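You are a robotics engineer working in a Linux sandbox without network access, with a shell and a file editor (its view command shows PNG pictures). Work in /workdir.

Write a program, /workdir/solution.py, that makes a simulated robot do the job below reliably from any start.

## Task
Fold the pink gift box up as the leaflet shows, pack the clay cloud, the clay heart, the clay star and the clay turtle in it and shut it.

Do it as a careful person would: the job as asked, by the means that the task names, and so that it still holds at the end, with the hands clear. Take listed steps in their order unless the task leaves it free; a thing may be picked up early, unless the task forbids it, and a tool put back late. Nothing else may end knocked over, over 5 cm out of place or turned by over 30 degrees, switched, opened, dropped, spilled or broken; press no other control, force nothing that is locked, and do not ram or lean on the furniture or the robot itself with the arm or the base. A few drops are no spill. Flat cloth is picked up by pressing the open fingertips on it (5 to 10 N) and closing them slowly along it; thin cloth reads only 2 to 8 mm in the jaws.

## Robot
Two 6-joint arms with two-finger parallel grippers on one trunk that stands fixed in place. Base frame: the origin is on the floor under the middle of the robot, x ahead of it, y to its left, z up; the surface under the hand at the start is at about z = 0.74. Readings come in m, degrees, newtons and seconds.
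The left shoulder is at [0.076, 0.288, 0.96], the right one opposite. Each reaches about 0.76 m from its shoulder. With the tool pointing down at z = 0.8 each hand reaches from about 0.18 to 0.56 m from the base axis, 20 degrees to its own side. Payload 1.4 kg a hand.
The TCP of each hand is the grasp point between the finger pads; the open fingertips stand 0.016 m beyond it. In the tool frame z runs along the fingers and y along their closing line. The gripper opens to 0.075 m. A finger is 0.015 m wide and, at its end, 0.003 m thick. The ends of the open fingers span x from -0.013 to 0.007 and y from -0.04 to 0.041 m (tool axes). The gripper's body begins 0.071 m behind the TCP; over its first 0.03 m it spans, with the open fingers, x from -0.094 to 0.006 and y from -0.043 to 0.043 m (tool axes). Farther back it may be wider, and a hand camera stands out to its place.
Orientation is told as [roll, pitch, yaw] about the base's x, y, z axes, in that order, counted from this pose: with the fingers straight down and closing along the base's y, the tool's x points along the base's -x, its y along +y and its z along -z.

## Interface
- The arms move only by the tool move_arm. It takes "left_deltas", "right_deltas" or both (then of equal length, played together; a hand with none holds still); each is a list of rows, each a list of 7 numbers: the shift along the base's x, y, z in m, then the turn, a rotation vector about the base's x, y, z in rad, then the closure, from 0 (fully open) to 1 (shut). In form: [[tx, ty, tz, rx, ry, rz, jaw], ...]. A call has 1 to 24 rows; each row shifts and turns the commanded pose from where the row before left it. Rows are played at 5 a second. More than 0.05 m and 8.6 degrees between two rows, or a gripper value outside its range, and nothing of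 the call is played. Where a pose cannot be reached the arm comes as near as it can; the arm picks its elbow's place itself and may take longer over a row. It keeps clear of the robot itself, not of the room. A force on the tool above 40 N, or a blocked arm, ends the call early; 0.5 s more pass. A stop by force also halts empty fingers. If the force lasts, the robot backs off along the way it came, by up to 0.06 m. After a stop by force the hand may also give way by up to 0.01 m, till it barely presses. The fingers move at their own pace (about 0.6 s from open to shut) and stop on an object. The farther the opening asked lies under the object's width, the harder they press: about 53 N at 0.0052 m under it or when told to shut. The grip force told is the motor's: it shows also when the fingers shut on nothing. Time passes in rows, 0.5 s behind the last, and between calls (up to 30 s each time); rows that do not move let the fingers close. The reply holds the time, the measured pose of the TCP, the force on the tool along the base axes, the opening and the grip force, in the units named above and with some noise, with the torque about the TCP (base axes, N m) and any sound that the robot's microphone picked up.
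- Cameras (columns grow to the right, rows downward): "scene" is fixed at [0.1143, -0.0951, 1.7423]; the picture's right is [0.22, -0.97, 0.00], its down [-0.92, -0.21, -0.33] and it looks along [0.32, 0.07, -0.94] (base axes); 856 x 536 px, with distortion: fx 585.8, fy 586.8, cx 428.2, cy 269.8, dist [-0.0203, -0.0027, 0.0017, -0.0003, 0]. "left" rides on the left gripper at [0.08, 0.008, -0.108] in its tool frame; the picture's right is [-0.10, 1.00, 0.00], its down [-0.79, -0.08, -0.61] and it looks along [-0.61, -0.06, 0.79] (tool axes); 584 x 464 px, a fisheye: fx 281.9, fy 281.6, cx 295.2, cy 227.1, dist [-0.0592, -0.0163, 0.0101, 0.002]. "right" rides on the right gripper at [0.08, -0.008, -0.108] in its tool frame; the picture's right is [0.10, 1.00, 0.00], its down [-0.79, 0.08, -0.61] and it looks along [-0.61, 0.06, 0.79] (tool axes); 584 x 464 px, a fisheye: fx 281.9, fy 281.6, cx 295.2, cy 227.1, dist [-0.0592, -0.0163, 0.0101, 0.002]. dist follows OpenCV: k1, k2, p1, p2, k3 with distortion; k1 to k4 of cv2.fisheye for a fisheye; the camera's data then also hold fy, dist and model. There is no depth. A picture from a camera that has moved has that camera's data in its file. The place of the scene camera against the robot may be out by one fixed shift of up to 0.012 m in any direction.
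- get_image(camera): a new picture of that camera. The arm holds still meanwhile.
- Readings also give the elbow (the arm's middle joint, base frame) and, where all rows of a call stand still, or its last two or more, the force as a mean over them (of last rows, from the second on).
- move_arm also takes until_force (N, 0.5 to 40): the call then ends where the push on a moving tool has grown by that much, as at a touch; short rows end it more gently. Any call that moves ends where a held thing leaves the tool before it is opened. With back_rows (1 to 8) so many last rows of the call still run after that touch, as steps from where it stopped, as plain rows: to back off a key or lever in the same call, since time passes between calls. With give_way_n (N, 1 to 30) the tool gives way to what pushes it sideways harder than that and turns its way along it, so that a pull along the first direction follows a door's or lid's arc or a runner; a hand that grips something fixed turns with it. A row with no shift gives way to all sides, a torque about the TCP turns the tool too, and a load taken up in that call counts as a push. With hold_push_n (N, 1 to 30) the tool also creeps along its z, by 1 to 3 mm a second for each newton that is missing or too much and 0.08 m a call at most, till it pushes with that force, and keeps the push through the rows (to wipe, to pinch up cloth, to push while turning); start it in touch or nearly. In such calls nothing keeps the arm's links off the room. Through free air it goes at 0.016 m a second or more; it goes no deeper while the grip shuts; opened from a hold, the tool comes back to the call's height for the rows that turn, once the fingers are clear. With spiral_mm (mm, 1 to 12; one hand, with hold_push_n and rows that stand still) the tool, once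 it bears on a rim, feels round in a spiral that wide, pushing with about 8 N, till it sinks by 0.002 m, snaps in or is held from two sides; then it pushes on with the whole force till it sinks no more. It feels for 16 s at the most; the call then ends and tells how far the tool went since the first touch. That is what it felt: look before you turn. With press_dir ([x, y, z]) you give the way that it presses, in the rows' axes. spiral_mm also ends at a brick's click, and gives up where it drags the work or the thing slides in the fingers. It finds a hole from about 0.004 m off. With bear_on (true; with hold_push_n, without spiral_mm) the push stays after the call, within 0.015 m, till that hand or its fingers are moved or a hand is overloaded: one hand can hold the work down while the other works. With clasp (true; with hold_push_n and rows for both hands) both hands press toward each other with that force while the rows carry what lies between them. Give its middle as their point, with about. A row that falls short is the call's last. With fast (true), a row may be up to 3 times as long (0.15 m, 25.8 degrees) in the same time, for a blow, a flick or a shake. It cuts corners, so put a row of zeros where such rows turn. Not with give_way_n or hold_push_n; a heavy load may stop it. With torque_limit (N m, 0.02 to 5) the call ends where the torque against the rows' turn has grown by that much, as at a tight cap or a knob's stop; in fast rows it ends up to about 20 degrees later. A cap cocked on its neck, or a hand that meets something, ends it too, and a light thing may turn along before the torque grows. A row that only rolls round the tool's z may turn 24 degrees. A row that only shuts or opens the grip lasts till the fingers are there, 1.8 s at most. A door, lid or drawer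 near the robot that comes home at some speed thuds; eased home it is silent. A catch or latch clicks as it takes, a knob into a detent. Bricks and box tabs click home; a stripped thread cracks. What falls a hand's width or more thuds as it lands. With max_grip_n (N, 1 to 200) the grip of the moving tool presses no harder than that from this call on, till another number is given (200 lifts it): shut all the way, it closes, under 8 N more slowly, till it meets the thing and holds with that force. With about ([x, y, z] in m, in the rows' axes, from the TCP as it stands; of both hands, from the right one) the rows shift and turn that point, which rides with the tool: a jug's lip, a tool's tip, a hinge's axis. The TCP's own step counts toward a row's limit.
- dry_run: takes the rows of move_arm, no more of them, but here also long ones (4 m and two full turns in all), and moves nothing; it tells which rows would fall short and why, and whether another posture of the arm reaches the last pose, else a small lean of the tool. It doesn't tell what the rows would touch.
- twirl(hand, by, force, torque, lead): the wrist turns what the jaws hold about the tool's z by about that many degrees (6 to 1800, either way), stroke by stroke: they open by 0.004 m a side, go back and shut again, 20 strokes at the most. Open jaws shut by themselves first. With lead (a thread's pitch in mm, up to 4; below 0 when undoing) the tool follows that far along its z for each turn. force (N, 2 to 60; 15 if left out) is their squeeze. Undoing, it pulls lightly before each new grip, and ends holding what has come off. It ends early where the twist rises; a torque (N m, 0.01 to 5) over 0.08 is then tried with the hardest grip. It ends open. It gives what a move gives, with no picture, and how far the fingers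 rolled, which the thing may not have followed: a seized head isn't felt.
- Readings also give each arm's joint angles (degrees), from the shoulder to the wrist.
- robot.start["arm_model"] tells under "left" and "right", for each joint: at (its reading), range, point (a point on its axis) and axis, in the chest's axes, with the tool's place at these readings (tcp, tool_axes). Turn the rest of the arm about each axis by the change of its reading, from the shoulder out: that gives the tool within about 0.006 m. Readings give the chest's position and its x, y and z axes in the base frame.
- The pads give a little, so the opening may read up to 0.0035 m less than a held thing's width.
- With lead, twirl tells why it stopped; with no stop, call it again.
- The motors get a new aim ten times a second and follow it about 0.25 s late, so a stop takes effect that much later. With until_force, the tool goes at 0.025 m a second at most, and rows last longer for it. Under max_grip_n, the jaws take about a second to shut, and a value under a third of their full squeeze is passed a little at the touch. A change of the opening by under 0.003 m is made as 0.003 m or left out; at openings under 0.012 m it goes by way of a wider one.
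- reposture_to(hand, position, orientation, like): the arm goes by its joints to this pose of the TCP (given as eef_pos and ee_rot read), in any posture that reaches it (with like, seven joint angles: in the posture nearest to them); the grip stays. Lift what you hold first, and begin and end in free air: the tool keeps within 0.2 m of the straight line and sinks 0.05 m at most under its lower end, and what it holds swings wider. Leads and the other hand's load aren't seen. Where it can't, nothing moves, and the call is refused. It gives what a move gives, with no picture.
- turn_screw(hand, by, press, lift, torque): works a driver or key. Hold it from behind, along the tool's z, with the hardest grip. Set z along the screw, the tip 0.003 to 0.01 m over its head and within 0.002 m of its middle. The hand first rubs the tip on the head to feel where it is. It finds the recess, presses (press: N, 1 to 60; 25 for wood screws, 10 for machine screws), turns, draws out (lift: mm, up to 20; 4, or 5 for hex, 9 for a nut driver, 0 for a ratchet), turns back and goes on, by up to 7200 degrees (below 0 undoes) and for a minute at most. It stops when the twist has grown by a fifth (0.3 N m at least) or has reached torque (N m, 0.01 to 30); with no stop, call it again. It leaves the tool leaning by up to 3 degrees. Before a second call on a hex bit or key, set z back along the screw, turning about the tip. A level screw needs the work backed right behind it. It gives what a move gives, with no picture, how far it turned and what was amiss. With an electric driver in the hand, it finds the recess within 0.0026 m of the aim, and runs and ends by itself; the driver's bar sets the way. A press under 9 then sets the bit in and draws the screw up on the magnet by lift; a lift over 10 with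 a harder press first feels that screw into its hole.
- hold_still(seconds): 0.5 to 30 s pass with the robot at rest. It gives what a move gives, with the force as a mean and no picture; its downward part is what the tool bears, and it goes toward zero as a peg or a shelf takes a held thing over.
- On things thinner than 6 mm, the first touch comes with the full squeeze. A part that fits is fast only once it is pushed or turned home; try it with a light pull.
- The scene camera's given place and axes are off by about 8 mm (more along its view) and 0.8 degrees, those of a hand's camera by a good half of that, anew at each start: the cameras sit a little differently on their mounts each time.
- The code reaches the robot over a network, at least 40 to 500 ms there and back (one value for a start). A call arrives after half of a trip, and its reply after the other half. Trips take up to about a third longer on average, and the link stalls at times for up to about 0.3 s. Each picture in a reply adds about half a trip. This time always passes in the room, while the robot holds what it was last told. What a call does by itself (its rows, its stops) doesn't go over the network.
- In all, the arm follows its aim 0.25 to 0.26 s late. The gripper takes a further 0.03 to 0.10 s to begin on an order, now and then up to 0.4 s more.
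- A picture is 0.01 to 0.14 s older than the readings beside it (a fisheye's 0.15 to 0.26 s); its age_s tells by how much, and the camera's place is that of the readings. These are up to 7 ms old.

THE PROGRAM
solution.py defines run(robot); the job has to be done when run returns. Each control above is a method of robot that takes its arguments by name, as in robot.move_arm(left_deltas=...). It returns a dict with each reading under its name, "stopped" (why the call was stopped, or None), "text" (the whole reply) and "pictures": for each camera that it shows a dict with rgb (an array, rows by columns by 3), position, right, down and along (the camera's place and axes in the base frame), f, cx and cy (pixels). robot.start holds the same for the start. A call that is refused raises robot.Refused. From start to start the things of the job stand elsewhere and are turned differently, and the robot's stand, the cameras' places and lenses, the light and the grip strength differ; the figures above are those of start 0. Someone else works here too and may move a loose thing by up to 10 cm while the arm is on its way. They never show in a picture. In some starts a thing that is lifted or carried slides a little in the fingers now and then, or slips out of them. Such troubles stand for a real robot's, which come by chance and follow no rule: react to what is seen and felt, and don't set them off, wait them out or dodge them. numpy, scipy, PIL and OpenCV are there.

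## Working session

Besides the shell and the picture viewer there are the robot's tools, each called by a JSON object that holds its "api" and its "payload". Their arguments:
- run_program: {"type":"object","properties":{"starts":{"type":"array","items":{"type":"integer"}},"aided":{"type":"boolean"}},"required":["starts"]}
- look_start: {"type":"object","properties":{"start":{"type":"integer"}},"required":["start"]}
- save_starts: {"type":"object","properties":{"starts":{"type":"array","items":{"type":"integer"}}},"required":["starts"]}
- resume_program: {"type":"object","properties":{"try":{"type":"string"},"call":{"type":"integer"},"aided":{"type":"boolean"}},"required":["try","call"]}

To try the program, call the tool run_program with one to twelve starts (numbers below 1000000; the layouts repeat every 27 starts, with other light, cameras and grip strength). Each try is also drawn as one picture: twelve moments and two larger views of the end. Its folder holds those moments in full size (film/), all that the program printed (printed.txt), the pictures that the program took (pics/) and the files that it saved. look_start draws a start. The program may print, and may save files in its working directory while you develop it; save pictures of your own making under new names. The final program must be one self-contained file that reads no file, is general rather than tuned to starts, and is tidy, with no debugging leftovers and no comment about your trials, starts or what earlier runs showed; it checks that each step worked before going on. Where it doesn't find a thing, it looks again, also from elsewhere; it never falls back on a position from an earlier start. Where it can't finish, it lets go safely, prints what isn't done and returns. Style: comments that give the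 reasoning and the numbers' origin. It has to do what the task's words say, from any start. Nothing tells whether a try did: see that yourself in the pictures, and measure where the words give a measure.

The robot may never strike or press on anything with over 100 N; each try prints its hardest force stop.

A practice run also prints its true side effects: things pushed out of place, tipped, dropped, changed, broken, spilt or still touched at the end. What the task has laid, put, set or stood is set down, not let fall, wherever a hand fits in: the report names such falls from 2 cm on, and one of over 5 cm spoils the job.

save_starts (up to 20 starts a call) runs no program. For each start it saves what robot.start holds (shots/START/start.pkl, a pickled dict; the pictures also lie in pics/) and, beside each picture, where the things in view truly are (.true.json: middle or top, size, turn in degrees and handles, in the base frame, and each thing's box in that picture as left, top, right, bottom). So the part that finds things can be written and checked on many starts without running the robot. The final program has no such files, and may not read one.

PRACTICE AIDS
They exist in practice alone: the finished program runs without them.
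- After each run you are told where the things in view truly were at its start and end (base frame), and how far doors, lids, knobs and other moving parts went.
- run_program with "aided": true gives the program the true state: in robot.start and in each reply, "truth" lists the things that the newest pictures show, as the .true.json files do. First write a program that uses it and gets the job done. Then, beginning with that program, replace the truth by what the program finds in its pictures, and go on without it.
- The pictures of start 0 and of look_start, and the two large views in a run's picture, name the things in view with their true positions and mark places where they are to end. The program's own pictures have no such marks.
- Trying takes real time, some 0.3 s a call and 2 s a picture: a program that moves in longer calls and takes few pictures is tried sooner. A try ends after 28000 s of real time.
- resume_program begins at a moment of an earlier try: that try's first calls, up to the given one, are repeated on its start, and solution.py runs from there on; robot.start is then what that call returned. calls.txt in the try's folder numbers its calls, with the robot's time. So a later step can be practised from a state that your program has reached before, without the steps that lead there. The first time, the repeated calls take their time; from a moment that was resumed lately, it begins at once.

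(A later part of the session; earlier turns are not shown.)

```bash
cd /workdir; cat src/f_steps.py
```

```text
# ---------------------------------------------------------------------------
# The leaflet's steps
# ---------------------------------------------------------------------------
PROP = 58  # degrees by which the flat blank is tilted at first
SQUEEZE = 10.5  # N against its cut edge meanwhile
DWELL = 7  # s; a crease takes about this long to keep what it can of a fold


def ray(degrees):
    """In crease axes: the way that a panel points at this angle."""
    sin, cos = sincos(degrees)
    return np.array([cos, 0, sin])


class Stance:
    """Poses of a hand whose jaws open across a crease of the floor, in the card's axes."""

    def __init__(self, name, facing, lean, along=0.0):
        self.name, self.axes = name, PANELS[name].axes
        self.facing, self.lean, self.along = facing, lean, along

    def aim(self, place, rise, finger=0.0, force=(0, 0, 0), opening=None):
        """Puts a fingertip at a place in the crease's axes; the hand rises from it at this angle.

        finger: -1 for the outer finger, 1 for the inner one, 0 for the middle between them.
        """
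        sin, cos = sincos(self.lean)
        z = self.facing * LEFT * sin - ray(rise) * cos
        x = -self.facing * LEFT * cos - ray(rise) * sin
        y = np.cross(z, x)
        # A leaning finger touches with its corner on the camera's side.
        point = TIP + [0.006 * (self.lean > 0), finger * (opening or 0) / 2 * (y @ ray(rise + 90)), 0]
        tool = pose(np.column_stack([x, y, z]), place + self.along * LEFT) @ shift(-point)
        return Aim(tool, force, point, opening).within(self.axes)

    def at_edge(self, angle, force=(0, 0, 0), off=(0, 0, 0)):
        """The outer finger against a side's cut edge, with the blank tilted about the opposite side's crease."""
        place = 0.2045 * ray(angle) - 0.153 * AHEAD - CARD / 2 * ray(angle + 90)
        return self.aim(place + off, 80 + 0.3 * angle, -1, force, 0.025)

    def lifting(self, angle, squeeze):
        """Friction on the edge holds half of the squeeze; the far crease yields to 1.5 N there."""
        return self.at_edge(angle, np.interp(angle, [0, 13], [-3, 1.5]) * ray(angle + 90) - squeeze * ray(angle))


def propped(shape, name, angle):
    """The blank tilted up about a side's crease, while that side stays on the table."""
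    return shape.bent({name: angle}).at(hinge(PANELS[name].crease, PANELS[name].axis, -angle))


# Rolling the front over, step by step: the front's angle, that of rim and inner wall together, how far out on the
# inner wall the inner fingertip is (mm), how the hand rises from it, and the opening (mm; 0 puts the outer finger
# against the front). The rim has to be folded well, or the tabs hang too high. Beyond upright the front pushes the
# ears in, and the inner wall jams on them. So the front comes up only till the rim yields, leans out again while
# that is folded, and is then brought up by the outer finger.
CURL = [(32, 0, 20, 58, 22), (50, 0, 20, 63, 34), (65, 0, 22, 68, 40), (78, 4, 26, 72, 40), (88, 10, 30, 72, 40),
        (90, 30, 32, 68, 50), (86, 50, 32, 62, 60), (79, 70, 32, 57, 60), (72, 90, 32, 54, 60), (66, 106, 32, 54, 60),
        (75, 100, 29, 53, 0), (84, 96, 26, 54, 0), (85, 110, 26, 59, 0), (86, 125, 26, 66, 0), (88, 140, 26, 72, 0),
        (89, 155, 26, 76, 0), (90, 168, 26, 82, 0), (90, 180, 26, 90, 0)]


def curl(stance, front, turned, out, rise, opening):
    place = (0.051 * ray(front) + 0.007 * ray(front + min(0.85 * turned, 90)) + out / 1000 * ray(front + turned)
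             - CARD / 2 * ray(front + turned + 90) + 0.003 * max(0, 1 - turned / 90) * AHEAD)
    touching = (CARD / 2 - place @ ray(front - 90)) / sincos(rise + 90 - front)[0]
    return stance.aim(place, rise, 1, opening=opening / 1000 or touching)


def lid_at(shape, swing):
    """As the lid is pushed, the back wall goes first, till it meets the ears."""
    return shape.bent({"back": min(swing, 88), "lid": max(0, swing - 88)})


def fork(stance, shape, swing, push=0.0):
    """The outer finger on the lid and the inner one on the flap, so that the bend between them cannot get away.

    push is the force along the lid toward its crease; it bends the flap in and keeps the box on the table.
    """
    lid = inverse(stance.axes) @ lid_at(shape, swing).axes("lid")
    rise = np.interp(swing, [105, 160, 167, 176], [60, 112, 116, 84])
    place = apply(lid, np.array([0.155, 0, -CARD / 2])) - 0.032 * ray(min(swing, 180) if swing > rise else rise)
    opening = np.interp(swing, [100, 113, 167, 176], [0.07, 0.045, 0.043, 0.05])
    # Either crease takes 0.24 N m at most; the finger is 0.12 m from the lid's.
    force = np.interp(swing, [shape.angles["back"], 88, 100], [0, 1.4, 1.9])
    return stance.aim(place, rise, -1, force * lid[:3, 2] - push * lid[:3, 0], opening)


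class Folder(Worker):
    def plan_first_side(self, name, held):
        shape, ways = self.shape(), []
        # The crease lags 9 degrees behind the finger, and the blank's weight takes 5 of those that it keeps.
        keeps = max(shape.angles[held], kept(PROP - 9))
        high, low = propped(shape, held, PROP), propped(shape, held, keeps - 5)
        shapes = [shape, high, low, low, shape.bent({name: 55, held: keeps})]
        for arm, facing, lean, slant, twist in itertools.product(self.arms, (1, -1), (0, 15), (14, 26, 38), (0, 12, 24)):
            stance, grip = Stance(name, facing, lean), pinch(name, 0, 0.026, -facing * slant, -facing)
            loads = [stance.lifting(angle, SQUEEZE) for angle in (0, PROP)]
            taking = low.bent({name: max(twist, shape.angles[name])}).frames[name] @ grip
            taking = shift(apply(low.frames[name] @ grip, TIP) - apply(taking, TIP)) @ taking
            tools = [loads[0].tool, loads[1].tool, backed(taking, HOVER), taking, shapes[-1].frames[name] @ grip]
            ways.append(Way(arm, tools, shapes, [0.025, 0.025, 0.06, 0.06, 0.003], NAMES, twist / 200,
                            name=name, held=held, stance=stance, loads=loads + [Aim(taking)]))
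        return self.choose(ways, self.presses([PANELS[held].crease[:2] + 0.014 * PANELS[held].outward[:2]], [propped(shape, held, 0)] + shapes[1:4], 14))

    def first_side(self):
        """Nothing stands up yet to be gripped, and no finger gets under the flat card.

        So one hand holds a side down, and the other lifts the whole blank by the opposite cut edge, till that side's
        crease keeps it propped up. Then it pinches the raised side in the air.
        """
        pairs = [pair for pair in (SIDES, SIDES[::-1]) if self.card.angles[pair[0]] < self.card.angles[pair[1]] + 6]
        _, way, helper, *_ = self.best_of(lambda pair: self.plan_first_side(*pair), pairs)
        arm, low = way.arm, way.shapes[2]
        flat = self.card.angles[way.held] < 14
        self.park(*self.arms)
        if flat:
            self.hover(arm, way.stance.at_edge(0, off=(0.02, 0, 0.025)).tool, 0.025)
        self.press(helper)
        # If the finger slips, the edge has mostly kept a little height, and the next lift gets under it.
        if flat and not any(self.prop_up(way, helper.arm) for _ in range(3)):
            raise Trouble("the blank slips off the finger")
        self.believe(self.card.bent({way.held: way.shapes[4].angles[way.held]}))
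        self.travel(arm, self.card.frame @ way.tools[2], OPEN, card=low.at(self.card.frame @ low.frame))
        self.move({arm: self.on_card(way.tools[3])})
        self.clamp(arm)
        self.lift_off(helper.arm)
        self.move({arm: self.on_card(Aim(way.tools[4], -2 * UP))})
        self.fold_side(arm, way.name, 55)

    def prop_up(self, way, helper):
        """One lift by the cut edge; tells whether the finger has kept it to the top."""
        def edge(*where, **more):
            return self.on_card(way.stance.at_edge(*where, **more))

        arm, hold, rest = way.arm, helper.aim, way.shapes[2].angles[way.held]
        lifts = [self.on_card(way.stance.lifting(angle, SQUEEZE)) for angle in np.linspace(0, PROP, 9)]
        self.move({arm: edge(0, off=(0.016, 0, 0.015))})
        # The fingertip has to meet the edge at its very foot, so it stays pressed on the table till it is there.
        self.move({arm: [edge(0, (0, 0, -down), (0.008, 0, 0)) for down in (0, 6)]}, step=0.005)
        self.move({arm: edge(0, (-SQUEEZE, 0, -6)), helper: hold.pushing(hold.force - 0.3 * lifts[0].force * [1, 1, 0])},
                  step=0.004, rest=1)
        for part, angle in ((lifts[:4], 3 / 8 * PROP), (lifts[4:], PROP)):
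            self.move({arm: part}, step=0.006)
            if norm(apply(arm.tool, arm.point) - apply(arm.aim.tool, arm.point)) > 0.03:
                self.move({arm: [edge(angle, off=(0, 0, 0.015)), edge(angle, off=(0.03, 0, 0.015))], helper: hold})
                return False
        self.wait(DWELL)
        self.move({arm: [edge(PROP - 14, -4 * ray(PROP - 14)), edge(rest + 8), edge(rest + 8, off=(0.02, 0, 0.012))],
                   helper: hold})
        return True

    def fold_side(self, arm, name, now):
        """Folds a pinched side far over, so that it rests upright; the table bears the floor."""
        self.believe(self.card.bent({name: now}))
        grip = inverse(self.card.frames[name]) @ arm.aim.tool
        self.holder = Way(arm, np.eye(4), [self.shape()], wall=name, grip=grip)
        self.park(self.other(arm))
        # The side lags some 5 degrees behind the hand. It must not rest beyond upright, or the inner wall hits it.
        top, rest = 149, kept(145)
        shapes = [self.shape().bent({name: angle}) for angle in (now, rest, 115, top)]
        way = Way(arm, [shape.frames[name] @ grip for shape in shapes], shapes, touches=NAMES, wall=name, grip=grip)
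        self.bring(self.choose([way], slides=self.slides([way])))

        def aims(first, last, down):
            return [Aim(self.card.bent({name: angle}).frames[name] @ grip, -down * UP)
                    for angle in np.linspace(first, last, 9)[1:]]

        self.move({arm: aims(now, top, 3)})
        self.wait(DWELL)
        self.move({arm: aims(top, rest, 1) + aims(rest, rest, 0)[:1]}, step=0.016)
        self.check_grip(arm)
        self.believe(self.card.bent({name: rest}), 0.008)

    def pinch_ways(self, name, grips, paths, costs=None, twisted=False):
        """Each grip on a panel with each path of shapes. If twisted, the hand comes turned as for the second shape."""
        ways = []
        for shapes, cost in zip(paths, costs or [0] * len(paths)):
            frames = np.array([shape.frames[name] for shape in shapes])
            result = {fold: angle for fold, angle in shapes[-1].angles.items() if angle != self.card.angles[fold]}
            for grip in grips:
                tools = frames @ grip
                if twisted:
                    tools[0] = shift(apply(tools[0], TIP) - apply(tools[1], TIP)) @ tools[1]
                tools = [backed(tools[0], HOVER), *tools, backed(tools[-1], HOVER)]
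                openings = [AROUND] * 2 + [0.003] * (len(shapes) - 1) + [0.03]
                ways += [Way(arm, tools, [shapes[0], *shapes, shapes[-1]], openings, [name], cost, name=name, grip=grip,
                             twisted=twisted, tilted=shapes[0].frame[2, 2] < 0.999, result=result) for arm in self.arms]
        return ways

    def follow(self, way, shapes, **options):
        """Leads the pinched panel through these shapes; the holding hand keeps the floor on the table."""
        fine = [a.toward(b, share) for a, b in zip(shapes, shapes[1:]) for share in (0.25, 0.5, 0.75, 1)]
        self.move({way.arm: [self.on_card(shape.frames[way.name] @ way.grip) for shape in fine],
                   self.holder.arm: [self.holding(shape) for shape in fine]}, **options)
        self.check_grip(way.arm)

    def note_hold(self):
        """A look may have shifted the card as believed; the holding hand is not to drag it after."""
        self.holder.actual = inverse(self.card.frames[self.holder.wall]) @ self.holder.arm.aim.tool

    def holding(self, shape):
        down = 3 * (shape.frame[2, 2] > 0.999)
        return self.on_card(Aim(shape.frames[self.holder.wall] @ self.holder.actual, -down * UP))

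    def pinch_first(self, way):
        """Takes a panel between the fingers; gives the shapes that it is to go through from there."""
        arm, shape = way.arm, self.shape()
        self.move({self.holder.arm: self.holder.arm.aim.pushing(-3 * UP)})
        self.hover(arm, way.tools[0], OPEN if way.tilted else AROUND)
        self.note_hold()
        # A panel that lies on the table is got at by tilting the card with the holding hand.
        if way.tilted:
            self.move({self.holder.arm: [self.holding(shape.toward(way.shapes[0], share)) for share in (0.25, 0.5, 0.75, 1)]})
        self.move({arm: [self.on_card(tool) for tool in way.tools[:2]]})
        self.settle(arm, 0.003)
        self.clamp(arm, self.on_card(way.tools[1 + way.twisted]))
        return way.shapes[1 + way.twisted:-1]

    def plan_crease(self, ways, walls, slides=None):
        return self.choose(ways, self.wall_grips(walls, ways[0].shapes if ways[0].tilted else None),
                           slides or self.any_slides())

    def crease(self, plan):
        """Pinches a panel, leads it through its path, dwells at the last but one shape and lets it go at the last."""
        way = plan.way
        self.bring(plan)
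        shapes = self.pinch_first(way)
        self.follow(way, shapes[:-1], step=0.016)
        self.wait(DWELL)
        self.follow(way, shapes[-2:], step=0.022)
        self.open_and_leave(way.arm)
        self.believe(self.card.bent(way.result), 0.005)
        self.look(way.arm)

    def second_side(self, name):
        """The second side has kept enough of a fold for a finger to get under it, just above the table."""
        shape, axes, ways = self.shape(), PANELS[name].axes, []
        edge = 0.051 * ray(shape.angles[name])
        for pitch in (35, 45, 55):
            depth = np.clip((edge[2] - 0.005) / sincos(pitch)[0], 0.014, 0.025)
            tips = edge - depth * ray(pitch) + (AROUND / 2 - 0.002) * ray(pitch + 90)
            grips = [pinch(name, 0, 0.051 - depth, slant, np.sign(slant)) for slant in (-38, -28, -18, 18, 28, 38)]
            path = [shape, shape.bent({name: pitch}), shape.bent({name: 55})]
            for way in self.pinch_ways(name, grips, [path], [10 * (0.025 - depth)], twisted=True):
                under = shift(apply(axes, tips) - apply(way.tools[1], TIP)) @ way.tools[1]
                way.tools = np.array([shift(0.025 * axes[:3, 0]) @ backed(under, 0.035), under, *way.tools[2:]])
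                ways.append(way)
        plan = self.plan_crease(ways, [SIDES[name == SIDES[0]]])
        way = plan.way
        self.bring(plan)
        self.follow(way, self.pinch_first(way))
        self.move({way.arm: way.arm.aim.pushing(-3 * UP)})
        self.let_go()
        self.fold_side(way.arm, name, 55)

    def side(self, name):
        if self.card.angles[name] > 35:
            grips = [way for way in self.wall_grips([name]) if abs(way.grip[2, 3]) < 1]
            way = max(grips, key=lambda way: self.margins(way, self.card.frame[None])[0])
            self.take(way)
            self.fold_side(way.arm, name, self.card.angles[name])
        else:
            self.second_side(name)

    def ears(self, names):
        """Step 3: folds whichever of these ears is the easiest to get at."""
        shape, slides = self.shape(), self.any_slides()

        def plan(name):
            # The back wall jams on ears that stand out; the front is rolled over them with more force.
            now, top = shape.angles[name], 152 if "back" in name else 142
            outer = np.sign(PANELS[name].axis[1] * -PANELS[name].crease[1])  # which way the ear's top edge lies
            grips = [pinch(name, 0, 0.04, outer * slant, outer * flip)
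                     for slant, flip in ((90, 1), (102, 1), (114, 1), (78, 1), (66, 1), (62, -1), (50, -1))]
            twists = (0, 15, 28)
            paths = [[shape.bent({name: angle}) for angle in (now, now + twist, 90, top, kept(top))] for twist in twists]
            ways = self.pinch_ways(name, grips, paths, [twist / 200 for twist in twists], twisted=True)
            return self.plan_crease(ways, [side for side in SIDES if side != PANELS[name].parent], slides)

        self.crease(self.best_of(plan, names))

    def raise_front(self):
        """Step 4. The hand on a side lifts the blank's front end, so that the other can pinch the front by a corner."""
        shape = self.shape()
        shapes = [shape.bent({"front": angle}).at(hinge(np.array([0.33, 0, 0]), LEFT, pitch))
                  for angle, pitch in ((shape.angles["front"], 9), (30, 5), (55, 0), (78, 0), (kept(72), 0))]
        grips = [pinch("front", 0.054 * s, 0.032, slant * s, flip)
                 for s in (1, -1) for slant in (30, 38, 46, 54) for flip in (1, -1)]
        ways = self.pinch_ways("front", grips, [shapes])
        for way in ways:
            way.touches = ["front", "rim", "inner"]
        self.crease(self.plan_crease(ways, SIDES))

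    def front(self):
        """Step 5: rim and inner wall roll over the ears, and the tabs click."""
        shape, ways = self.shape(), []
        up = shape.bent({"front": 85})
        over = shape.bent({"front": 88, "rim": 90, "inner": 90})
        for arm, facing, lean, along in itertools.product(self.arms, (1, -1), (0, 14, 26), (-0.02, 0, 0.02)):
            stance = Stance("front", facing, lean, along)
            aims = [curl(stance, *CURL[0]).within(shift(-0.04 * AHEAD)), *(curl(stance, *CURL[n]) for n in (4, 10, -1)),
                    stance.aim(0.07 * UP, 90, opening=0)]
            ways.append(Way(arm, [aim.tool for aim in aims], [shape, up, up, over, over],
                            [aim.opening for aim in aims], NAMES, abs(along) + lean / 400, stance=stance))
        plan = self.choose(ways, self.presses([(0.02, -0.025), (0.02, 0.025)], [shape], 20), self.any_slides())
        way, helper, arm, stance = plan.way, plan.helper, plan.way.arm, plan.way.stance
        self.bring(plan)
        self.let_go()
        self.park(arm)
        self.press(helper)
        self.hover(arm, way.tools[0], way.openings[0])
        force, self.heard = np.zeros(3), ""
        self.believe(self.card.bent({"front": kept(85)}))
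        for step in CURL:
            force = self.steer(arm, self.on_card(curl(stance, *step)), force)
        # The tabs drag on the floor; pulling upward frees them while the jaws squeeze the wall together.
        arm.wanted_opening = 0
        self.move({arm: arm.aim.pushing(4 * UP)}, rest=5, max_grip_n=60)
        if not 0.005 < arm.opening < 0.018:
            raise Trouble("the inner wall is not rolled in")
        # Loosened, the jaws brush the inner wall down, so that its tabs catch in their slots.
        self.steer(arm, self.on_card(stance.aim(np.array([-0.0035, 0, 0.014]), 90, opening=0.0105)), np.zeros(3))
        self.believe(over.at(self.card.frame))
        self.open_and_leave(arm)
        self.look(arm)
        for _ in range(2):
            self.move({arm: self.on_card(stance.aim(np.array([-0.0035, 0, 0.066]), 90, opening=0))}, rest=2)
            self.settle(arm)
            self.move({arm: [self.on_card(stance.aim(np.array([-0.0035, 0, 0.053]), 90, 0, -push * UP))
                             for push in (0, 8, 14, 20)]}, step=0.005, rest=2)
            self.lift_off(arm)
            if "click" in self.heard:
                break
        else:
            raise Trouble("the tabs have not clicked")
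        self.locked = True
        self.lift_off(helper.arm)
        self.believe(self.card.bent({name: 89 for name in FOLDS if name.endswith(("side", "front ear"))} | {"front": 90}))

    def back(self):
        """Step 6. The hand on the front wall tilts the tray, so that the other can pinch the lid's far end."""
        shape = self.shape()
        flat = shape.angles["back"] + shape.angles["lid"] < 15
        start = shape.at(hinge(np.array([-0.083, 0, 0]), -LEFT, 15)) if flat else shape
        shapes = [start, shape.bent({"back": 26}), shape.bent({"back": 60}), shape.bent({"back": 90}),
                  shape.bent({"back": kept(88)})]
        grips = [pinch("flap", along, 0.012, slant, flip) for along in (-0.03, 0.03)
                 for slant in (-75, -55, -35, -15, 15, 35, 55, 75) for flip in (1, -1)]
        ways = self.pinch_ways("flap", grips, [shapes])
        for way in ways:
            way.touches = ["flap", "lid"]
        self.crease(self.plan_crease(ways, ["front"]))

    def lid_flap(self, name, top):
        """Step 7. The pinch also leads the springy lid, so that the wrist can reach the whole way."""
        shape, now, back = self.shape(), self.card.angles[name], self.card.angles["back"]
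        if name == "flap":
            grips = [pinch(name, along, 0.024, slant, flip) for along in (-0.03, 0, 0.03)
                     for slant in (-45, -30, -15, 0, 15, 30, 45) for flip in (1, -1)]
        else:
            end = PANELS[name].axis[0]  # along the crease, which way the lid's end lies
            grips = [pinch(name, -end * along, 0.026, -end * slant, flip)
                     for along, slant in ((0.04, 85), (0.04, 70), (0.04, 55), (0.03, 35), (0, 0)) for flip in (1, -1)]
        paths, costs = [], []
        for first, last in itertools.product((-25, 0, 18), repeat=2):
            steps = [(now, 0), (now + 8, 0), (now + 20, first), (85, (first + last) / 2), (top, last), (kept(top), 0)]
            paths.append([shape.bent({name: angle, "back": back + more}) for angle, more in steps])
            costs.append((abs(first) + abs(last)) / 400)
        self.crease(self.plan_crease(self.pinch_ways(name, grips, paths, costs, twisted=True), ["front"]))

    def shut(self):
        """Step 8. One hand holds the front wall till the lid is well past upright; the other does the rest alone."""
        shape = self.shape()
        first = shape.angles["back"] + shape.angles["lid"]
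        swings = [first - 8, first, 70, 95, 115, 140, 165, 178]
        shapes = [lid_at(shape, max(swing, first)) for swing in swings]
        ways = []
        for arm, facing, lean, along in itertools.product(self.arms, (1, -1), (0, 12, 24, 36), (-0.02, 0.02)):
            stance = Stance("back", facing, lean, along)
            aims = [fork(stance, shape, swing) for swing in swings]
            ways.append(Way(arm, [aim.tool for aim in aims], shapes, [aim.opening for aim in aims], NAMES,
                            lean / 300, stance=stance))
        plan = self.choose(ways, self.wall_grips(["front"], shapes[:5]), self.any_slides())
        arm, stance = plan.way.arm, plan.way.stance
        self.bring(plan)

        def lead(swings, pushes):
            return [self.on_card(fork(stance, shape, swing, push)) for swing, push in zip(swings, pushes)]

        self.move({self.holder.arm: self.holder.arm.aim.pushing(-3 * UP)})
        self.hover(arm, backed(plan.way.tools[0], 0.02), 0.07)
        swings = np.linspace(first - 8, 115, 12)
        self.move({arm: lead(swings, np.interp(swings, [105, 115], [0, 3]))})
        self.believe(lid_at(shape, 115).at(self.card.frame))
        holder = self.holder.arm
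        self.let_go()
        self.park(holder)
        swings = np.linspace(120, 158, 6)
        self.move({arm: lead(swings, np.interp(swings, [120, 158], [3, 2]))}, step=0.008)
        self.move({arm: lead([162, 165, 168], [2.5] * 3)}, step=0.004)
        self.move({arm: lead([172, 176, 179], [1, 0, 0])}, step=0.005)
        self.move({arm: arm.aim.pushing(-14 * UP)}, rest=2)
        self.wait(DWELL)
        self.lift_off(arm)
        self.believe(lid_at(shape, 178).at(self.card.frame))
        self.look(arm)
```

```bash
cd /workdir; cat src/a_base.py src/b_card.py
```

```text
import collections
import contextlib
import itertools

import cv2
import numpy as np
from scipy import ndimage
from scipy.spatial.distance import cdist
from scipy.spatial.transform import Rotation

# ---------------------------------------------------------------------------
# Geometry. Lengths are in m, poses are 4 x 4 matrices; most functions also
# take whole arrays of them.
# ---------------------------------------------------------------------------
AHEAD, LEFT, UP = np.eye(3)
TOOL_DOWN = np.diag([-1.0, 1.0, -1.0])  # the tool's axes at roll = pitch = yaw = 0


class Trouble(Exception):
    """A step cannot go on as planned."""


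def turn(rotvec):
    return cv2.Rodrigues(np.asarray(rotvec, float))[0]


def rotvec(matrix):
    return Rotation.from_matrix(matrix).as_rotvec()


def about(axis, degrees):
    turns = Rotation.from_rotvec(np.outer(np.radians(degrees), axis))
    return turns.as_matrix().reshape(np.shape(degrees) + (3, 3))


def pose(rotation, position=(0, 0, 0)):
    out = np.zeros(np.broadcast_shapes(np.shape(rotation)[:-2], np.shape(position)[:-1]) + (4, 4))
    out[..., :3, :3], out[..., :3, 3], out[..., 3, 3] = rotation, position, 1
    return out


def shift(vector):
    return pose(np.eye(3), vector)


def inverse(frame):
    return np.linalg.inv(frame)


def apply(frame, points):
    if np.ndim(points) == 1:
        return frame[..., :3, :3] @ points + frame[..., :3, 3]
    return points @ np.swapaxes(frame[..., :3, :3], -1, -2) + frame[..., None, :3, 3]


def hinge(point, axis, degrees):
    rotation = turn(np.radians(degrees) * np.asarray(axis))
    return pose(rotation, point - rotation @ point)


def between(a, b, share):
    return pose(turn(share * rotvec(b[:3, :3] @ a[:3, :3].T)) @ a[:3, :3],
                a[:3, 3] + share * (b[:3, 3] - a[:3, 3]))


def gap(a, b):
    """Shift and turn, in the common axes, that lead from pose a to pose b."""
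    return np.concatenate([b[:3, 3] - a[:3, 3], rotvec(b[:3, :3] @ a[:3, :3].T)])


def norm(vector):
    return np.linalg.norm(vector, axis=-1)


def unit(vector):
    return np.asarray(vector, float) / norm(vector)[..., None]


def dot(a, b):
    return (a * b).sum(-1)


def sincos(degrees):
    return np.sin(np.radians(degrees)), np.cos(np.radians(degrees))


class Chain:
    """One arm: a yaw joint, three pitch joints in one upright plane, a wrist yaw and a roll."""
    REAL = [0, 1, 3, 4, 5, 6]  # the third of the seven readings belongs to no joint

    def __init__(self, model, chest):
        at = np.radians(model["at"])[self.REAL]
        points = np.array(model["point"])[self.REAL] + chest
        self.low, self.high = np.radians(model["range"])[self.REAL].T
        self.foot = points[0] * [1, 1, 0]
        # The axes of the last two joints meet in the wrist's centre.
        axes = unit(np.array(model["axis"])[self.REAL])
        wrist = points[4] + axes[4] * ((points[5] - points[4]) @ axes[4])
        self.wrist = np.array(model["tool_axes"]) @ (wrist - chest - model["tcp"])
        # Places in the arm's plane are complex numbers: outward + i * upward.
        flat = [(p - self.foot) @ (np.cross(axes[1], UP) + 1j * UP) for p in (*points[1:4], wrist)]
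        self.shoulder = flat[0]
        self.links = np.diff(flat) * np.exp(1j * np.cumsum(at[1:4]))

    def forward(self, joints):
        """The tool's pose; shoulder, elbow, wrist joint and wrist centre; the joints' axes."""
        sin, cos = np.sin(joints)[..., None], np.cos(joints)[..., None]
        out = cos[..., 0, :] * AHEAD + sin[..., 0, :] * LEFT
        across = cos[..., 0, :] * LEFT - sin[..., 0, :] * AHEAD
        pitches = np.exp(-1j * np.cumsum(joints[..., 1:4], -1))
        flat = self.shoulder + (self.links * pitches) @ np.triu(np.ones((3, 4)), 1)
        points = self.foot + flat.real[..., None] * out[..., None, :] + flat.imag[..., None] * UP
        fifth = pitches[..., 2:].real * out + pitches[..., 2:].imag * UP
        straight = pitches[..., 2:].real * UP - pitches[..., 2:].imag * out
        z = straight * sin[..., 4, :] + across * cos[..., 4, :]
        side = straight * cos[..., 4, :] - across * sin[..., 4, :]
        rotation = np.stack([cos[..., 5, :] * fifth - sin[..., 5, :] * side,
                             -sin[..., 5, :] * fifth - cos[..., 5, :] * side, z], -1)
        tool = pose(rotation, points[..., 3, :] - rotation @ self.wrist)
        return tool, points, np.stack([UP + 0 * z, across, across, across, fifth, z], -2)

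    def solve(self, tool):
        """The joints for a pose, and the degrees that the elbow has to spare before it is straight."""
        wrist = apply(tool, self.wrist) - self.foot
        yaw = np.arctan2(wrist[..., 1], wrist[..., 0])
        level = (tool[..., 0, :3] + 1j * tool[..., 1, :3]) * np.exp(-1j * yaw)[..., None]
        out, across, up = level.real, level.imag, tool[..., 2, :3]  # of the tool's three axes
        pitch = np.pi - np.arctan2(out[..., 2], -up[..., 2])
        fifth = np.cos(pitch)[..., None] * out - np.sin(pitch)[..., None] * up  # in tool axes
        span = norm(wrist[..., :2]) + 1j * wrist[..., 2] - self.links[2] * np.exp(-1j * pitch) - self.shoulder
        upper, lower = np.abs(self.links[:2])
        cosine = (abs(span) ** 2 - upper ** 2 - lower ** 2) / (2 * upper * lower)
        bend = np.arccos(np.clip(cosine, -1, 1))
        rise = np.angle(span) + np.angle(upper + lower * np.exp(1j * bend))
        second = np.angle(self.links[0]) - rise
        third = np.angle(self.links[1]) - (rise - bend) - second
        joints = np.stack([yaw, second, third, pitch - second - third, np.arccos(np.clip(across[..., 2], -1, 1)),
                           np.arctan2(-fifth[..., 1], fifth[..., 0])], -1)
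        return joints, np.degrees(2 * (0.97 - cosine))

    def jacobian(self, joints, point):
        """How a point of the tool moves with each joint (6 x 3); times a force, the motors' torques."""
        _, points, axes = self.forward(joints)
        return np.cross(axes, point - np.array([self.foot, *points, points[3]]))


class View:
    """One picture with its lens; frame is the camera's pose as told."""

    def __init__(self, picture):
        self.rgb = picture["rgb"]
        axes = np.array([picture["right"], picture["down"], picture["along"]], float).T
        self.frame = pose(Rotation.from_matrix(axes).as_matrix(), picture["position"])
        self.focal = np.array([picture["f"], picture.get("fy", picture["f"])])
        self.centre = np.array([picture["cx"], picture["cy"]])
        self.fisheye = picture.get("model") == "fisheye"
        self.dist = np.append(picture.get("dist", []), np.zeros(5))[:5]

    def project(self, points):
        """Pixels of points given in the camera's axes."""
        k = self.dist
        xy, z = points[..., :2], points[..., 2]
        if self.fisheye:
            r = np.maximum(np.hypot(xy[..., 0], xy[..., 1]), 1e-9)
            t = np.minimum(np.arctan2(r, z), 1.5)
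            s = t * t
            flat = xy * (t * (1 + s * (k[0] + s * (k[1] + s * (k[2] + s * k[3])))) / r)[..., None]
        else:
            a, b = np.moveaxis(np.clip(xy / np.maximum(z, 1e-3)[..., None], -1.8, 1.8), -1, 0)
            s = a * a + b * b
            radial = 1 + s * (k[0] + s * (k[1] + s * k[4]))
            flat = np.stack([a * radial + 2 * k[2] * a * b + k[3] * (s + 2 * a * a),
                             b * radial + k[2] * (s + 2 * b * b) + 2 * k[3] * a * b], -1)
        return flat * self.focal + self.centre

    def rays(self, pixels):
        """Unit rays, in the camera's axes, through these pixels."""
        flat = ((np.asarray(pixels, float) - self.centre) / self.focal).reshape(-1, 1, 2)
        if self.fisheye:
            flat = cv2.fisheye.undistortPoints(flat, np.eye(3), self.dist[:4])
        else:
            flat = cv2.undistortPoints(flat, np.eye(3), self.dist)
        return unit(np.column_stack([flat[:, 0], np.ones(len(flat))]))


# ---------------------------------------------------------------------------
# The card. Its own axes: origin on the table under the middle of the box's
# floor, x toward the lid, y to the left, z up. The cut is given in mm, as
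# measured on rectified pictures of the flat blank.
# ---------------------------------------------------------------------------
TABLE = 0.74
CARD = 0.0028  # thickness


def mirrored(half):
    return half + [(x, -y) for x, y in half[::-1]]


def cut():
    """Each panel: parent, the middle of its crease, the way it lies from there, outline."""
    panels = {
        "floor": (None, (0, 0), (1, 0), mirrored([(81.5, 76.5), (-81.5, 76.5)])),
        "front": ("floor", (-81.5, 0), (-1, 0), mirrored([(-81.5, 77.7), (-132.5, 77.7)])),
        "rim": ("front", (-132.5, 0), (-1, 0), mirrored([(-132.5, 73.5), (-139.5, 73.5)])),
        "inner": ("rim", (-139.5, 0), (-1, 0), mirrored(
            [(-139.5, 73.5), (-187.8, 70.5), (-187.8, 59), (-190.6, 57.5), (-190.6, 25.5), (-187.8, 24)])),
        "back": ("floor", (81.5, 0), (1, 0), mirrored([(132.5, 77.7), (81.5, 77.7)])),
        "lid": ("back", (132.5, 0), (1, 0), mirrored([(286, 73), (132.5, 73)])),
        "flap": ("lid", (286, 0), (1, 0), mirrored([(329.5, 56), (286, 67)])),
    }
    for name, s in (("left", 1), ("right", -1)):
        def side(outline):
            return [(x, s * y) for x, y in outline][::s]
        panels[name + " side"] = ("floor", (0, s * 76.5), (0, s), side(
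            [(79, 76.5), (79, 127.8), (-79, 127.8), (-79, 76.5)]))
        panels[name + " front ear"] = (name + " side", (-78, s * 102.5), (-1, 0), side(
            [(-79, 79), (-79, 126), (-118, 126), (-137.5, 116), (-137.5, 79)]))
        panels[name + " back ear"] = (name + " side", (78, s * 102.5), (1, 0), side(
            [(136.5, 80), (136.5, 116), (117, 126), (79, 126), (79, 80)]))
        panels[name + " wing"] = ("lid", (209, s * 71.8), (0, s), side(
            [(278.8, 73), (263.7, 115.2), (187, 115), (172, 109), (158, 100), (145, 88), (139, 73)]))
    return panels


class Panel:
    def __init__(self, parent, crease, outward, outline):
        self.parent = parent
        self.crease = np.array([crease[0] / 1000, crease[1] / 1000, CARD / 2])
        self.outward = np.array([*outward, 0.0])
        self.axis = np.cross(self.outward, UP)  # a positive angle folds the panel up
        # Crease axes: x outward, y along the crease, z to the box's inside.
        self.axes = pose(np.column_stack([self.outward, -self.axis, UP]), self.crease)
        self.outline = np.array(outline) / 1000  # anticlockwise
        # The convex hull as eight half planes (normal, offset); some come twice.
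        hull = cv2.convexHull(self.outline.astype("float32"))[:, 0].astype(float)
        normals = unit((np.roll(hull, -1, 0) - hull)[:, ::-1] * [1, -1])
        self.bounds = np.resize(np.column_stack([normals, dot(normals, hull)]), (8, 3))
        rim = np.vstack([np.linspace(a, b, 1 + int(norm(b - a) / 0.03), endpoint=False)
                         for a, b in zip(hull, np.roll(hull, -1, 0))])
        self.rim = np.column_stack([rim, np.zeros(len(rim))])

    def holds(self, points):
        """Which of these points of the flat blank lie on this panel."""
        x, y = points[..., 0, None], points[..., 1, None]
        (ax, ay), (bx, by) = self.outline.T, np.roll(self.outline, -1, 0).T
        crossed = ((ay > y) != (by > y)) & (x < ax + (y - ay) * (bx - ax) / (by - ay + 1e-12))
        return crossed.sum(-1) % 2 == 1


PANELS = {name: Panel(*data) for name, data in cut().items()}
NAMES = list(PANELS)
FOLDS = NAMES[1:]
BOUNDS = np.array([panel.bounds.T for panel in PANELS.values()])


def outlines():
    """Points along the cut edges and creases: panel number, place, outward normal, and whether it is a cut edge."""
    found = []
    for number, panel in enumerate(PANELS.values()):
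        for a, b in zip(panel.outline, np.roll(panel.outline, -1, 0)):
            count, normal = round(norm(b - a) / 0.007), unit([b[1] - a[1], a[0] - b[0]])
            for point in np.linspace(a, b, 2 * count + 1)[1::2]:
                is_cut = not any(other.holds(point + 0.0008 * normal) for other in PANELS.values())
                if is_cut or panel.parent and PANELS[panel.parent].holds(point + 0.0008 * normal):
                    found.append((number, [*point, 0], [*normal, 0], is_cut))
    return map(np.array, zip(*found))


EDGE_PANEL, EDGE_POINT, EDGE_NORMAL, EDGE_CUT = outlines()


def place_at(x, y, heading):
    return pose(about(UP, heading), np.stack(np.broadcast_arrays(x, y, TABLE), -1))


def flat_place(frame):
    return np.array([*frame[:2, 3], np.degrees(np.arctan2(frame[1, 0], frame[0, 0]))])


def kept(deepest):
    """The angle at which a crease rests after it was held for some seconds at this angle.

    Measured: it is elastic for 13 degrees, and springs back by half a degree more for each degree it keeps.
    """
    return max(0.0, (deepest - 13) / 1.52)


class Card:
    """The floor's pose and every crease's angle in degrees."""

    def __init__(self, frame, angles=None):
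        self.frame = frame
        self.angles = dict.fromkeys(FOLDS, 0.0) | (angles or {})
        self.frames = {"floor": frame}  # for each panel, from the flat blank to where it now is
        for name in FOLDS:
            panel = PANELS[name]
            self.frames[name] = self.frames[panel.parent] @ hinge(panel.crease, panel.axis, self.angles[name])
        self.onto = np.array(list(self.frames.values()))
        self.into = inverse(self.onto)

    def bent(self, angles):
        return Card(self.frame, self.angles | angles)

    def at(self, frame):
        return Card(frame, self.angles)

    def toward(self, other, share):
        return Card(between(self.frame, other.frame, share),
                    {name: angle + share * (other.angles[name] - angle) for name, angle in self.angles.items()})

    def axes(self, name):
        """The crease axes of a panel as they have turned with it."""
        return self.frames[name] @ PANELS[name].axes

    def rims(self):
        return np.vstack([apply(self.frames[name], panel.rim) for name, panel in PANELS.items()])

    def clearance(self, balls, ignore=()):
        """How far these balls (x, y, z, radius) are from the card."""
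        heeded = [name not in ignore for name in NAMES]
        local = apply(self.into[heeded], balls[:, :3])
        beside = (local[..., :2] @ BOUNDS[heeded, :2] - BOUNDS[heeded, 2:]).max(-1, initial=0)
        over = np.maximum(np.abs(local[..., 2] - CARD / 2) - CARD / 2, 0)
        return (np.hypot(beside, over) - balls[:, 3]).min(initial=1)

    def ranges(self, eye, points):
        """For the rays from the eye to these points: at what share of the way they first meet the card."""
        start, ends = apply(self.into, eye)[:, None], apply(self.into, points)
        shares = (CARD / 2 - start[..., 2]) / (ends[..., 2] - start[..., 2] + 1e-12)
        met = start[..., :2] + shares[..., None] * (ends - start)[..., :2]
        inside = (met @ BOUNDS[:, :2] - BOUNDS[:, 2:]).max(-1) < 0.001
        return np.where(inside & (shares > 0), shares, np.inf).min(0)
```

```bash
cd /workdir; cat src/c_arm.py
```

```text
# ---------------------------------------------------------------------------
# The arms
# ---------------------------------------------------------------------------
OPEN = 0.075
TIP = np.array([0.0, 0.0, 0.016])  # between the fingers' ends, in tool axes
GAINS = np.array([80, 80, 80, 10, 10, 10.0])  # N m per rad by which a joint yields
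LAG = np.radians([0.3, 0.55, 0.55, 0.4, 0.42, 0.38])  # how far friction keeps a joint behind
STAND = (0.18, 0.93)  # the plate that the arms stand on ends at this x and lies under this z
# The parts of a hand that stick out most, as balls: camera, the body's corners, motor, wrist, fingertips.
BULK = np.array([(0.085, 0, -0.112, 0.022), *[(x, y, -0.086, 0.016) for x in (-0.08, -0.008) for y in (-0.028, 0.028)],
                 (-0.044, 0, -0.14, 0.034), (-0.044, 0, -0.185, 0.042), (0, 0, -0.02, 0.01)])


def hand_balls(opening, tool=np.eye(4)):
    """The gripper as balls (x, y, z, radius)."""
    balls = []
    for depth in (0.001, 0.012, 0.026, 0.042, 0.06, 0.076):
        # A finger is a pyramid: its back slants by 45 degrees, its outer face by 16.
        radius = 0.0015 + 0.145 * depth
        for x in np.linspace(0.006 - radius, radius - 0.009 - depth, 2 + int(depth / 0.018)):
            balls += [(x, s * (opening / 2 + radius), TIP[2] - depth, radius) for s in (1, -1)]
    balls += [(x, y, -0.086, 0.016) for x in (-0.08, -0.056, -0.032, -0.008) for y in (-0.028, 0, 0.028)]
    balls += [(-0.044, 0, z, 0.034) for z in (-0.115, -0.14, -0.166)]  # the motor
    balls += [(x, 0, -0.115, 0.01) for x in (0, 0.02, 0.04, 0.06)] + [BULK[0]]  # the camera on its stalk
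    return moved(np.array(balls), tool)


def moved(balls, frame):
    return np.column_stack([apply(frame, balls[:, :3]), balls[:, 3]])


def apart(balls, others):
    return (cdist(balls[:, :3], others[:, :3]) - balls[:, 3:] - others[:, 3]).min(initial=1)


def from_stand(points):
    return np.maximum(points[..., 0] - STAND[0], points[..., 2] - STAND[1])


def backed(tool, distance):
    return tool @ shift([0, 0, -distance])


class Aim:
    """A pose of the tool, the force that a point of it is to put on the world there, and the jaws' opening."""

    def __init__(self, tool, force=(0, 0, 0), point=TIP, opening=None):
        self.tool, self.force, self.point = tool, np.array(force, float), np.array(point, float)
        self.opening = opening

    def toward(self, other, share):
        opening = None if other.opening is None else self.opening + share * (other.opening - self.opening)
        return Aim(between(self.tool, other.tool, share), self.force + share * (other.force - self.force),
                   other.point, opening)

    def within(self, frame):
        """This aim, which was given in the axes of a frame."""
        return Aim(frame @ self.tool, frame[:3, :3] @ self.force, self.point, self.opening)

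    def pushing(self, force):
        return Aim(self.tool, force, self.point, self.opening)


class Arm:
    def __init__(self, name, start):
        self.name = name
        self.side = 1 if name == "left" else -1
        self.chain = Chain(start["arm_model"][name], np.array(start["chest position"]))
        self.offsets = np.zeros(6)  # true joints minus read joints
        self.trim = np.zeros(6)  # what the command needs besides, as learnt from the readings
        self.note(start)
        self.mount = inverse(self.reading) @ View(start["pictures"][name]).frame
        self.wanted_opening = OPEN
        self.restart(self.reading)
        self.doubts = []

    def note(self, reply):
        angles = Rotation.from_euler("xyz", reply[self.name + "_ee_rot"], degrees=True)
        self.reading = pose(angles.as_matrix() @ TOOL_DOWN, reply[self.name + "_eef_pos"])
        self.joints = self.chain.solve(self.reading)[0]
        self.opening = reply[self.name + "_opening"]

    def restart(self, command):
        """After a stop, the next rows count from about this pose."""
        self.command = command
        self.goal = self.loaded = self.joints
        self.way = np.zeros(6)
        self.force, self.point = np.zeros(3), TIP
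        self.doubts = [1, 1, 1 / 2, 1 / 3]

    def rebase(self):
        """In free air the tool is where it was sent. That shows it if the robot has cut rows short unnoticed."""
        miss = gap(self.chain.forward(self.goal)[0], self.reading)
        if norm(miss * [1, 1, 1, 0.2, 0.2, 0.2]) > 0.011:
            self.doubts = [1, 1 / 2, 1 / 3]
        if self.doubts:
            miss *= self.doubts.pop(0)
            self.command = pose(turn(miss[3:]) @ self.command[:3, :3], self.command[:3, 3] + miss[:3])

    @property
    def tool(self):
        return self.chain.forward(self.joints + self.offsets)[0]

    @property
    def aim(self):
        return Aim(self.chain.forward(self.goal + self.offsets)[0], self.force, self.point, self.wanted_opening)

    def solve(self, tool):
        """True joints for a pose, and the degrees to spare; the robot limits the joints as it reads them."""
        joints, spare = self.chain.solve(tool)
        read = joints - self.offsets
        room = np.minimum(np.minimum(joints, read) - self.chain.low, self.chain.high - np.maximum(joints, read))
        return joints, np.minimum(spare, np.degrees(room.min(-1)))

    def spare(self, tool):
        return self.solve(tool)[1]

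    def bearing(self, aim):
        """The joints to ask for: beyond the aim by what they yield under its force."""
        joints = self.chain.solve(aim.tool)[0]
        return joints - self.offsets + self.chain.jacobian(joints, apply(aim.tool, aim.point)) @ aim.force / GAINS

    def command_for(self, aim):
        """The pose to ask for next. It is ahead by what the joints' friction takes."""
        self.goal, self.force, self.point = self.chain.solve(aim.tool)[0] - self.offsets, aim.force, aim.point
        if aim.opening is not None:
            self.wanted_opening = aim.opening
        loaded = self.bearing(aim)
        self.way = np.clip(self.way + (loaded - self.loaded) / np.radians(0.25), -1, 1)
        self.loaded = loaded
        return self.chain.forward(np.clip(loaded + self.trim + LAG * self.way, self.chain.low, self.chain.high))[0]

    def balls(self, joints=None, hand=None):
        """The whole arm as balls, at these true joints or where it was sent."""
        tool, (shoulder, elbow, wrist, centre), _ = self.chain.forward(
            self.goal + self.offsets if joints is None else joints)
        links = np.vstack([np.linspace(shoulder, elbow, 5)[2:], np.linspace(elbow, wrist, 6)[1:],
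                           (wrist + centre) / 2])
        return np.vstack([moved(hand_balls(self.wanted_opening) if hand is None else hand, tool),
                          np.column_stack([links, np.full(len(links), 0.042)])])


def route(arm, end, clearance, margin=0.02):
    """Joint waypoints to the end; near its ends a route may be as tight as they are."""
    chain, start = arm.chain, arm.goal + arm.offsets
    ends = [(joints, clearance(joints)) for joints in (start, end)]
    levers = np.array([0.45, 0.45, 0.4, 0.25, 0.2, 0.12])  # m of the hand's way for each rad

    def length(*path):
        return norm(np.diff(path, axis=0) * levers).sum()

    def free(a, b):
        count = int(length(a, b) / 0.012) + 1
        for share in sorted(np.arange(1, count + 1) / count, key=lambda share: abs(share - 0.5)):
            joints = a + share * (b - a)
            if clearance(joints) < min(margin, *(tight - 0.002 + 0.15 * length(joints, q) for q, tight in ends)):
                return False
        return True

    def exits(joints):
        """The pose itself, and places straight back from it or above it that can be had freely."""
        tool = chain.forward(joints)[0]
        found = [[joints]]
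        for way in (UP, -tool[:3, 2]):
            path = [joints]
            for distance in (0.02, 0.05, 0.09, 0.14):
                farther, spare = arm.solve(shift(way * distance) @ tool)
                if spare < 3 or not free(path[-1], farther):
                    break
                path = path + [farther]
                found.append(path)
        return found

    outs, ins = exits(start), [path[::-1] for path in exits(end)]
    for out, back in sorted(itertools.product(outs, ins), key=lambda pair: length(*pair[0], *pair[1])):
        if free(out[-1], back[0]):
            return out + back
    # Else trees grow from both ends till they meet.
    chance = np.random.default_rng(0)
    for attempt in range(500):
        out, back = outs[chance.integers(len(outs))], ins[chance.integers(len(ins))]
        via = out[-1] + chance.random() * (back[0] - out[-1]) + chance.normal(size=6) * (0.03 + attempt / 6000) / levers
        if (via < chain.low).any() or (via > chain.high).any() or arm.spare(chain.forward(via)[0]) < 5 \
                or clearance(via) < margin:
            continue
        out, back = min(outs, key=lambda path: length(path[-1], via)), min(ins, key=lambda path: length(via, path[0]))
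        there, onward = free(out[-1], via), free(via, back[0])
        outs += [out + [via]] * there
        ins += [[via] + back] * onward
        if there and onward:
            path, shorter = out + [via] + back, [start]
            while len(path) > 1:
                path = path[next((n for n in range(len(path) - 1, 1, -1) if free(path[0], path[n])), 1):]
                shorter.append(path[0])
            return shorter
    if margin > 0.006:
        return route(arm, end, clearance, margin / 2)
    raise Trouble(f"no free way for the {arm.name} arm")


class Rig:
    """Both arms, moved by aims in the true base frame."""

    def __init__(self, robot):
        self.robot = robot
        self.left, self.right = self.arms = Arm("left", robot.start), Arm("right", robot.start)
        self.heard = ""

    def other(self, arm):
        return self.right if arm is self.left else self.left

    def move(self, paths, step=0.012, rest=0, **options):
        """Takes each arm through its aims, in step with the other; step is the way per row in m."""
        paths = {arm: aims if isinstance(aims, list) else [aims] for arm, aims in paths.items()}
        for arm, aims in paths.items():
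            if arm.spare(np.array([aim.tool for aim in aims])).min() < -3:
                raise Trouble(f"the {arm.name} hand cannot reach that far")
        rows = {arm: [] for arm in paths}
        for number in range(max(map(len, paths.values()))):
            legs = {arm: (arm.aim, aims[min(number, len(aims) - 1)]) for arm, aims in paths.items()}
            count = 1 + int(max(max(norm(gap(a.tool, b.tool) * [1, 1, 1, 0.15, 0.15, 0.15]) / step,
                                    norm(b.force - a.force) / 8) for a, b in legs.values()))
            for share in np.arange(1, count + 1) / count:
                self.add_rows(rows, {arm: arm.command_for(a.toward(b, share)) for arm, (a, b) in legs.items()})
        for _ in range(rest):
            self.add_rows(rows, {arm: arm.command for arm in paths})
        self.play(rows, options)

    @staticmethod
    def add_rows(rows, commands):
        """Rows are kept as pairs of the pose that they start from and their seven numbers."""
        deltas = {arm: gap(arm.command, command) for arm, command in commands.items()}
        # A row may be 0.05 m and 0.15 rad long.
        count = 1 + int(max(max(norm(d[:3]) / 0.049, norm(d[3:]) / 0.148) for d in deltas.values()))
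        for arm, delta in deltas.items():
            row = [*map(float, delta / count), float(np.clip(1 - arm.wanted_opening / OPEN, 0, 1))]
            rows[arm] += [(between(arm.command, commands[arm], n / count), row) for n in range(count)]
            arm.command = commands[arm]

    def play(self, rows, options):
        total = len(next(iter(rows.values())))
        size = -(-total // -(-total // 24))
        for first in range(0, total, size):
            try:
                reply = self.robot.move_arm(
                    **{arm.name + "_deltas": [row for _, row in rows[arm][first:first + size]] for arm in rows}, **options)
                why, played = reply["stopped"] or next((key for key in reply if "out of reach" in key), None), first + size
            except self.robot.Refused as refusal:
                reply, why, played = self.robot.hold_still(seconds=0.5), str(refusal), first
            self.note(reply)
            if why:
                for arm in self.arms if reply["stopped"] else rows:
                    arm.restart(arm.reading if reply["stopped"] else rows[arm][played][0] if played < total else arm.command)
                raise Trouble(why)

    def note(self, reply):
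        self.heard += reply.get("heard") or ""
        for arm in self.arms:
            arm.note(reply)

    def wait(self, seconds):
        self.note(self.robot.hold_still(seconds=seconds))

    def settle(self, arm, within=0.0015):
        """In free air: brings the fingertips nearer to their aim than friction left them."""
        for _ in range(3):
            if norm(apply(arm.tool, TIP) - apply(arm.aim.tool, TIP)) < within:
                return
            miss = np.clip(arm.goal - arm.joints, -0.02, 0.02)
            way = np.where(np.abs(miss) > np.radians(0.15), np.sign(miss), arm.way)
            # A joint that turns back gets only part of what friction may take, so that it does not overshoot.
            arm.way, arm.trim = way, np.clip(arm.trim + miss - 0.5 * LAG * (way - arm.way), -0.03, 0.03)
            self.move({arm: arm.aim}, rest=1)

    def jaws(self, arm, opening, **options):
        arm.wanted_opening = opening
        self.move({arm: arm.aim}, rest=3, **options)

    def steer(self, arm, aim, force, most=8.0):
        """Takes a fingertip to its aim against a load, by pushing harder while it lags; gives the force it took."""
        for _ in range(3):
            try:
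                self.move({arm: aim.pushing(force)}, step=0.008)
            except Trouble as trouble:
                # Card that slides between the fingers counts for the robot as a lost load.
                if "left the tool" not in str(trouble):
                    raise
            place = apply(aim.tool, aim.point)
            miss = place - apply(arm.tool, aim.point)
            if norm(miss) < 0.002:
                break
            levers = arm.chain.jacobian(arm.joints + arm.offsets, place)
            force = force + 0.7 * np.linalg.solve(levers.T / GAINS @ levers, miss)
            force *= min(1, most / norm(force))
        return force
```

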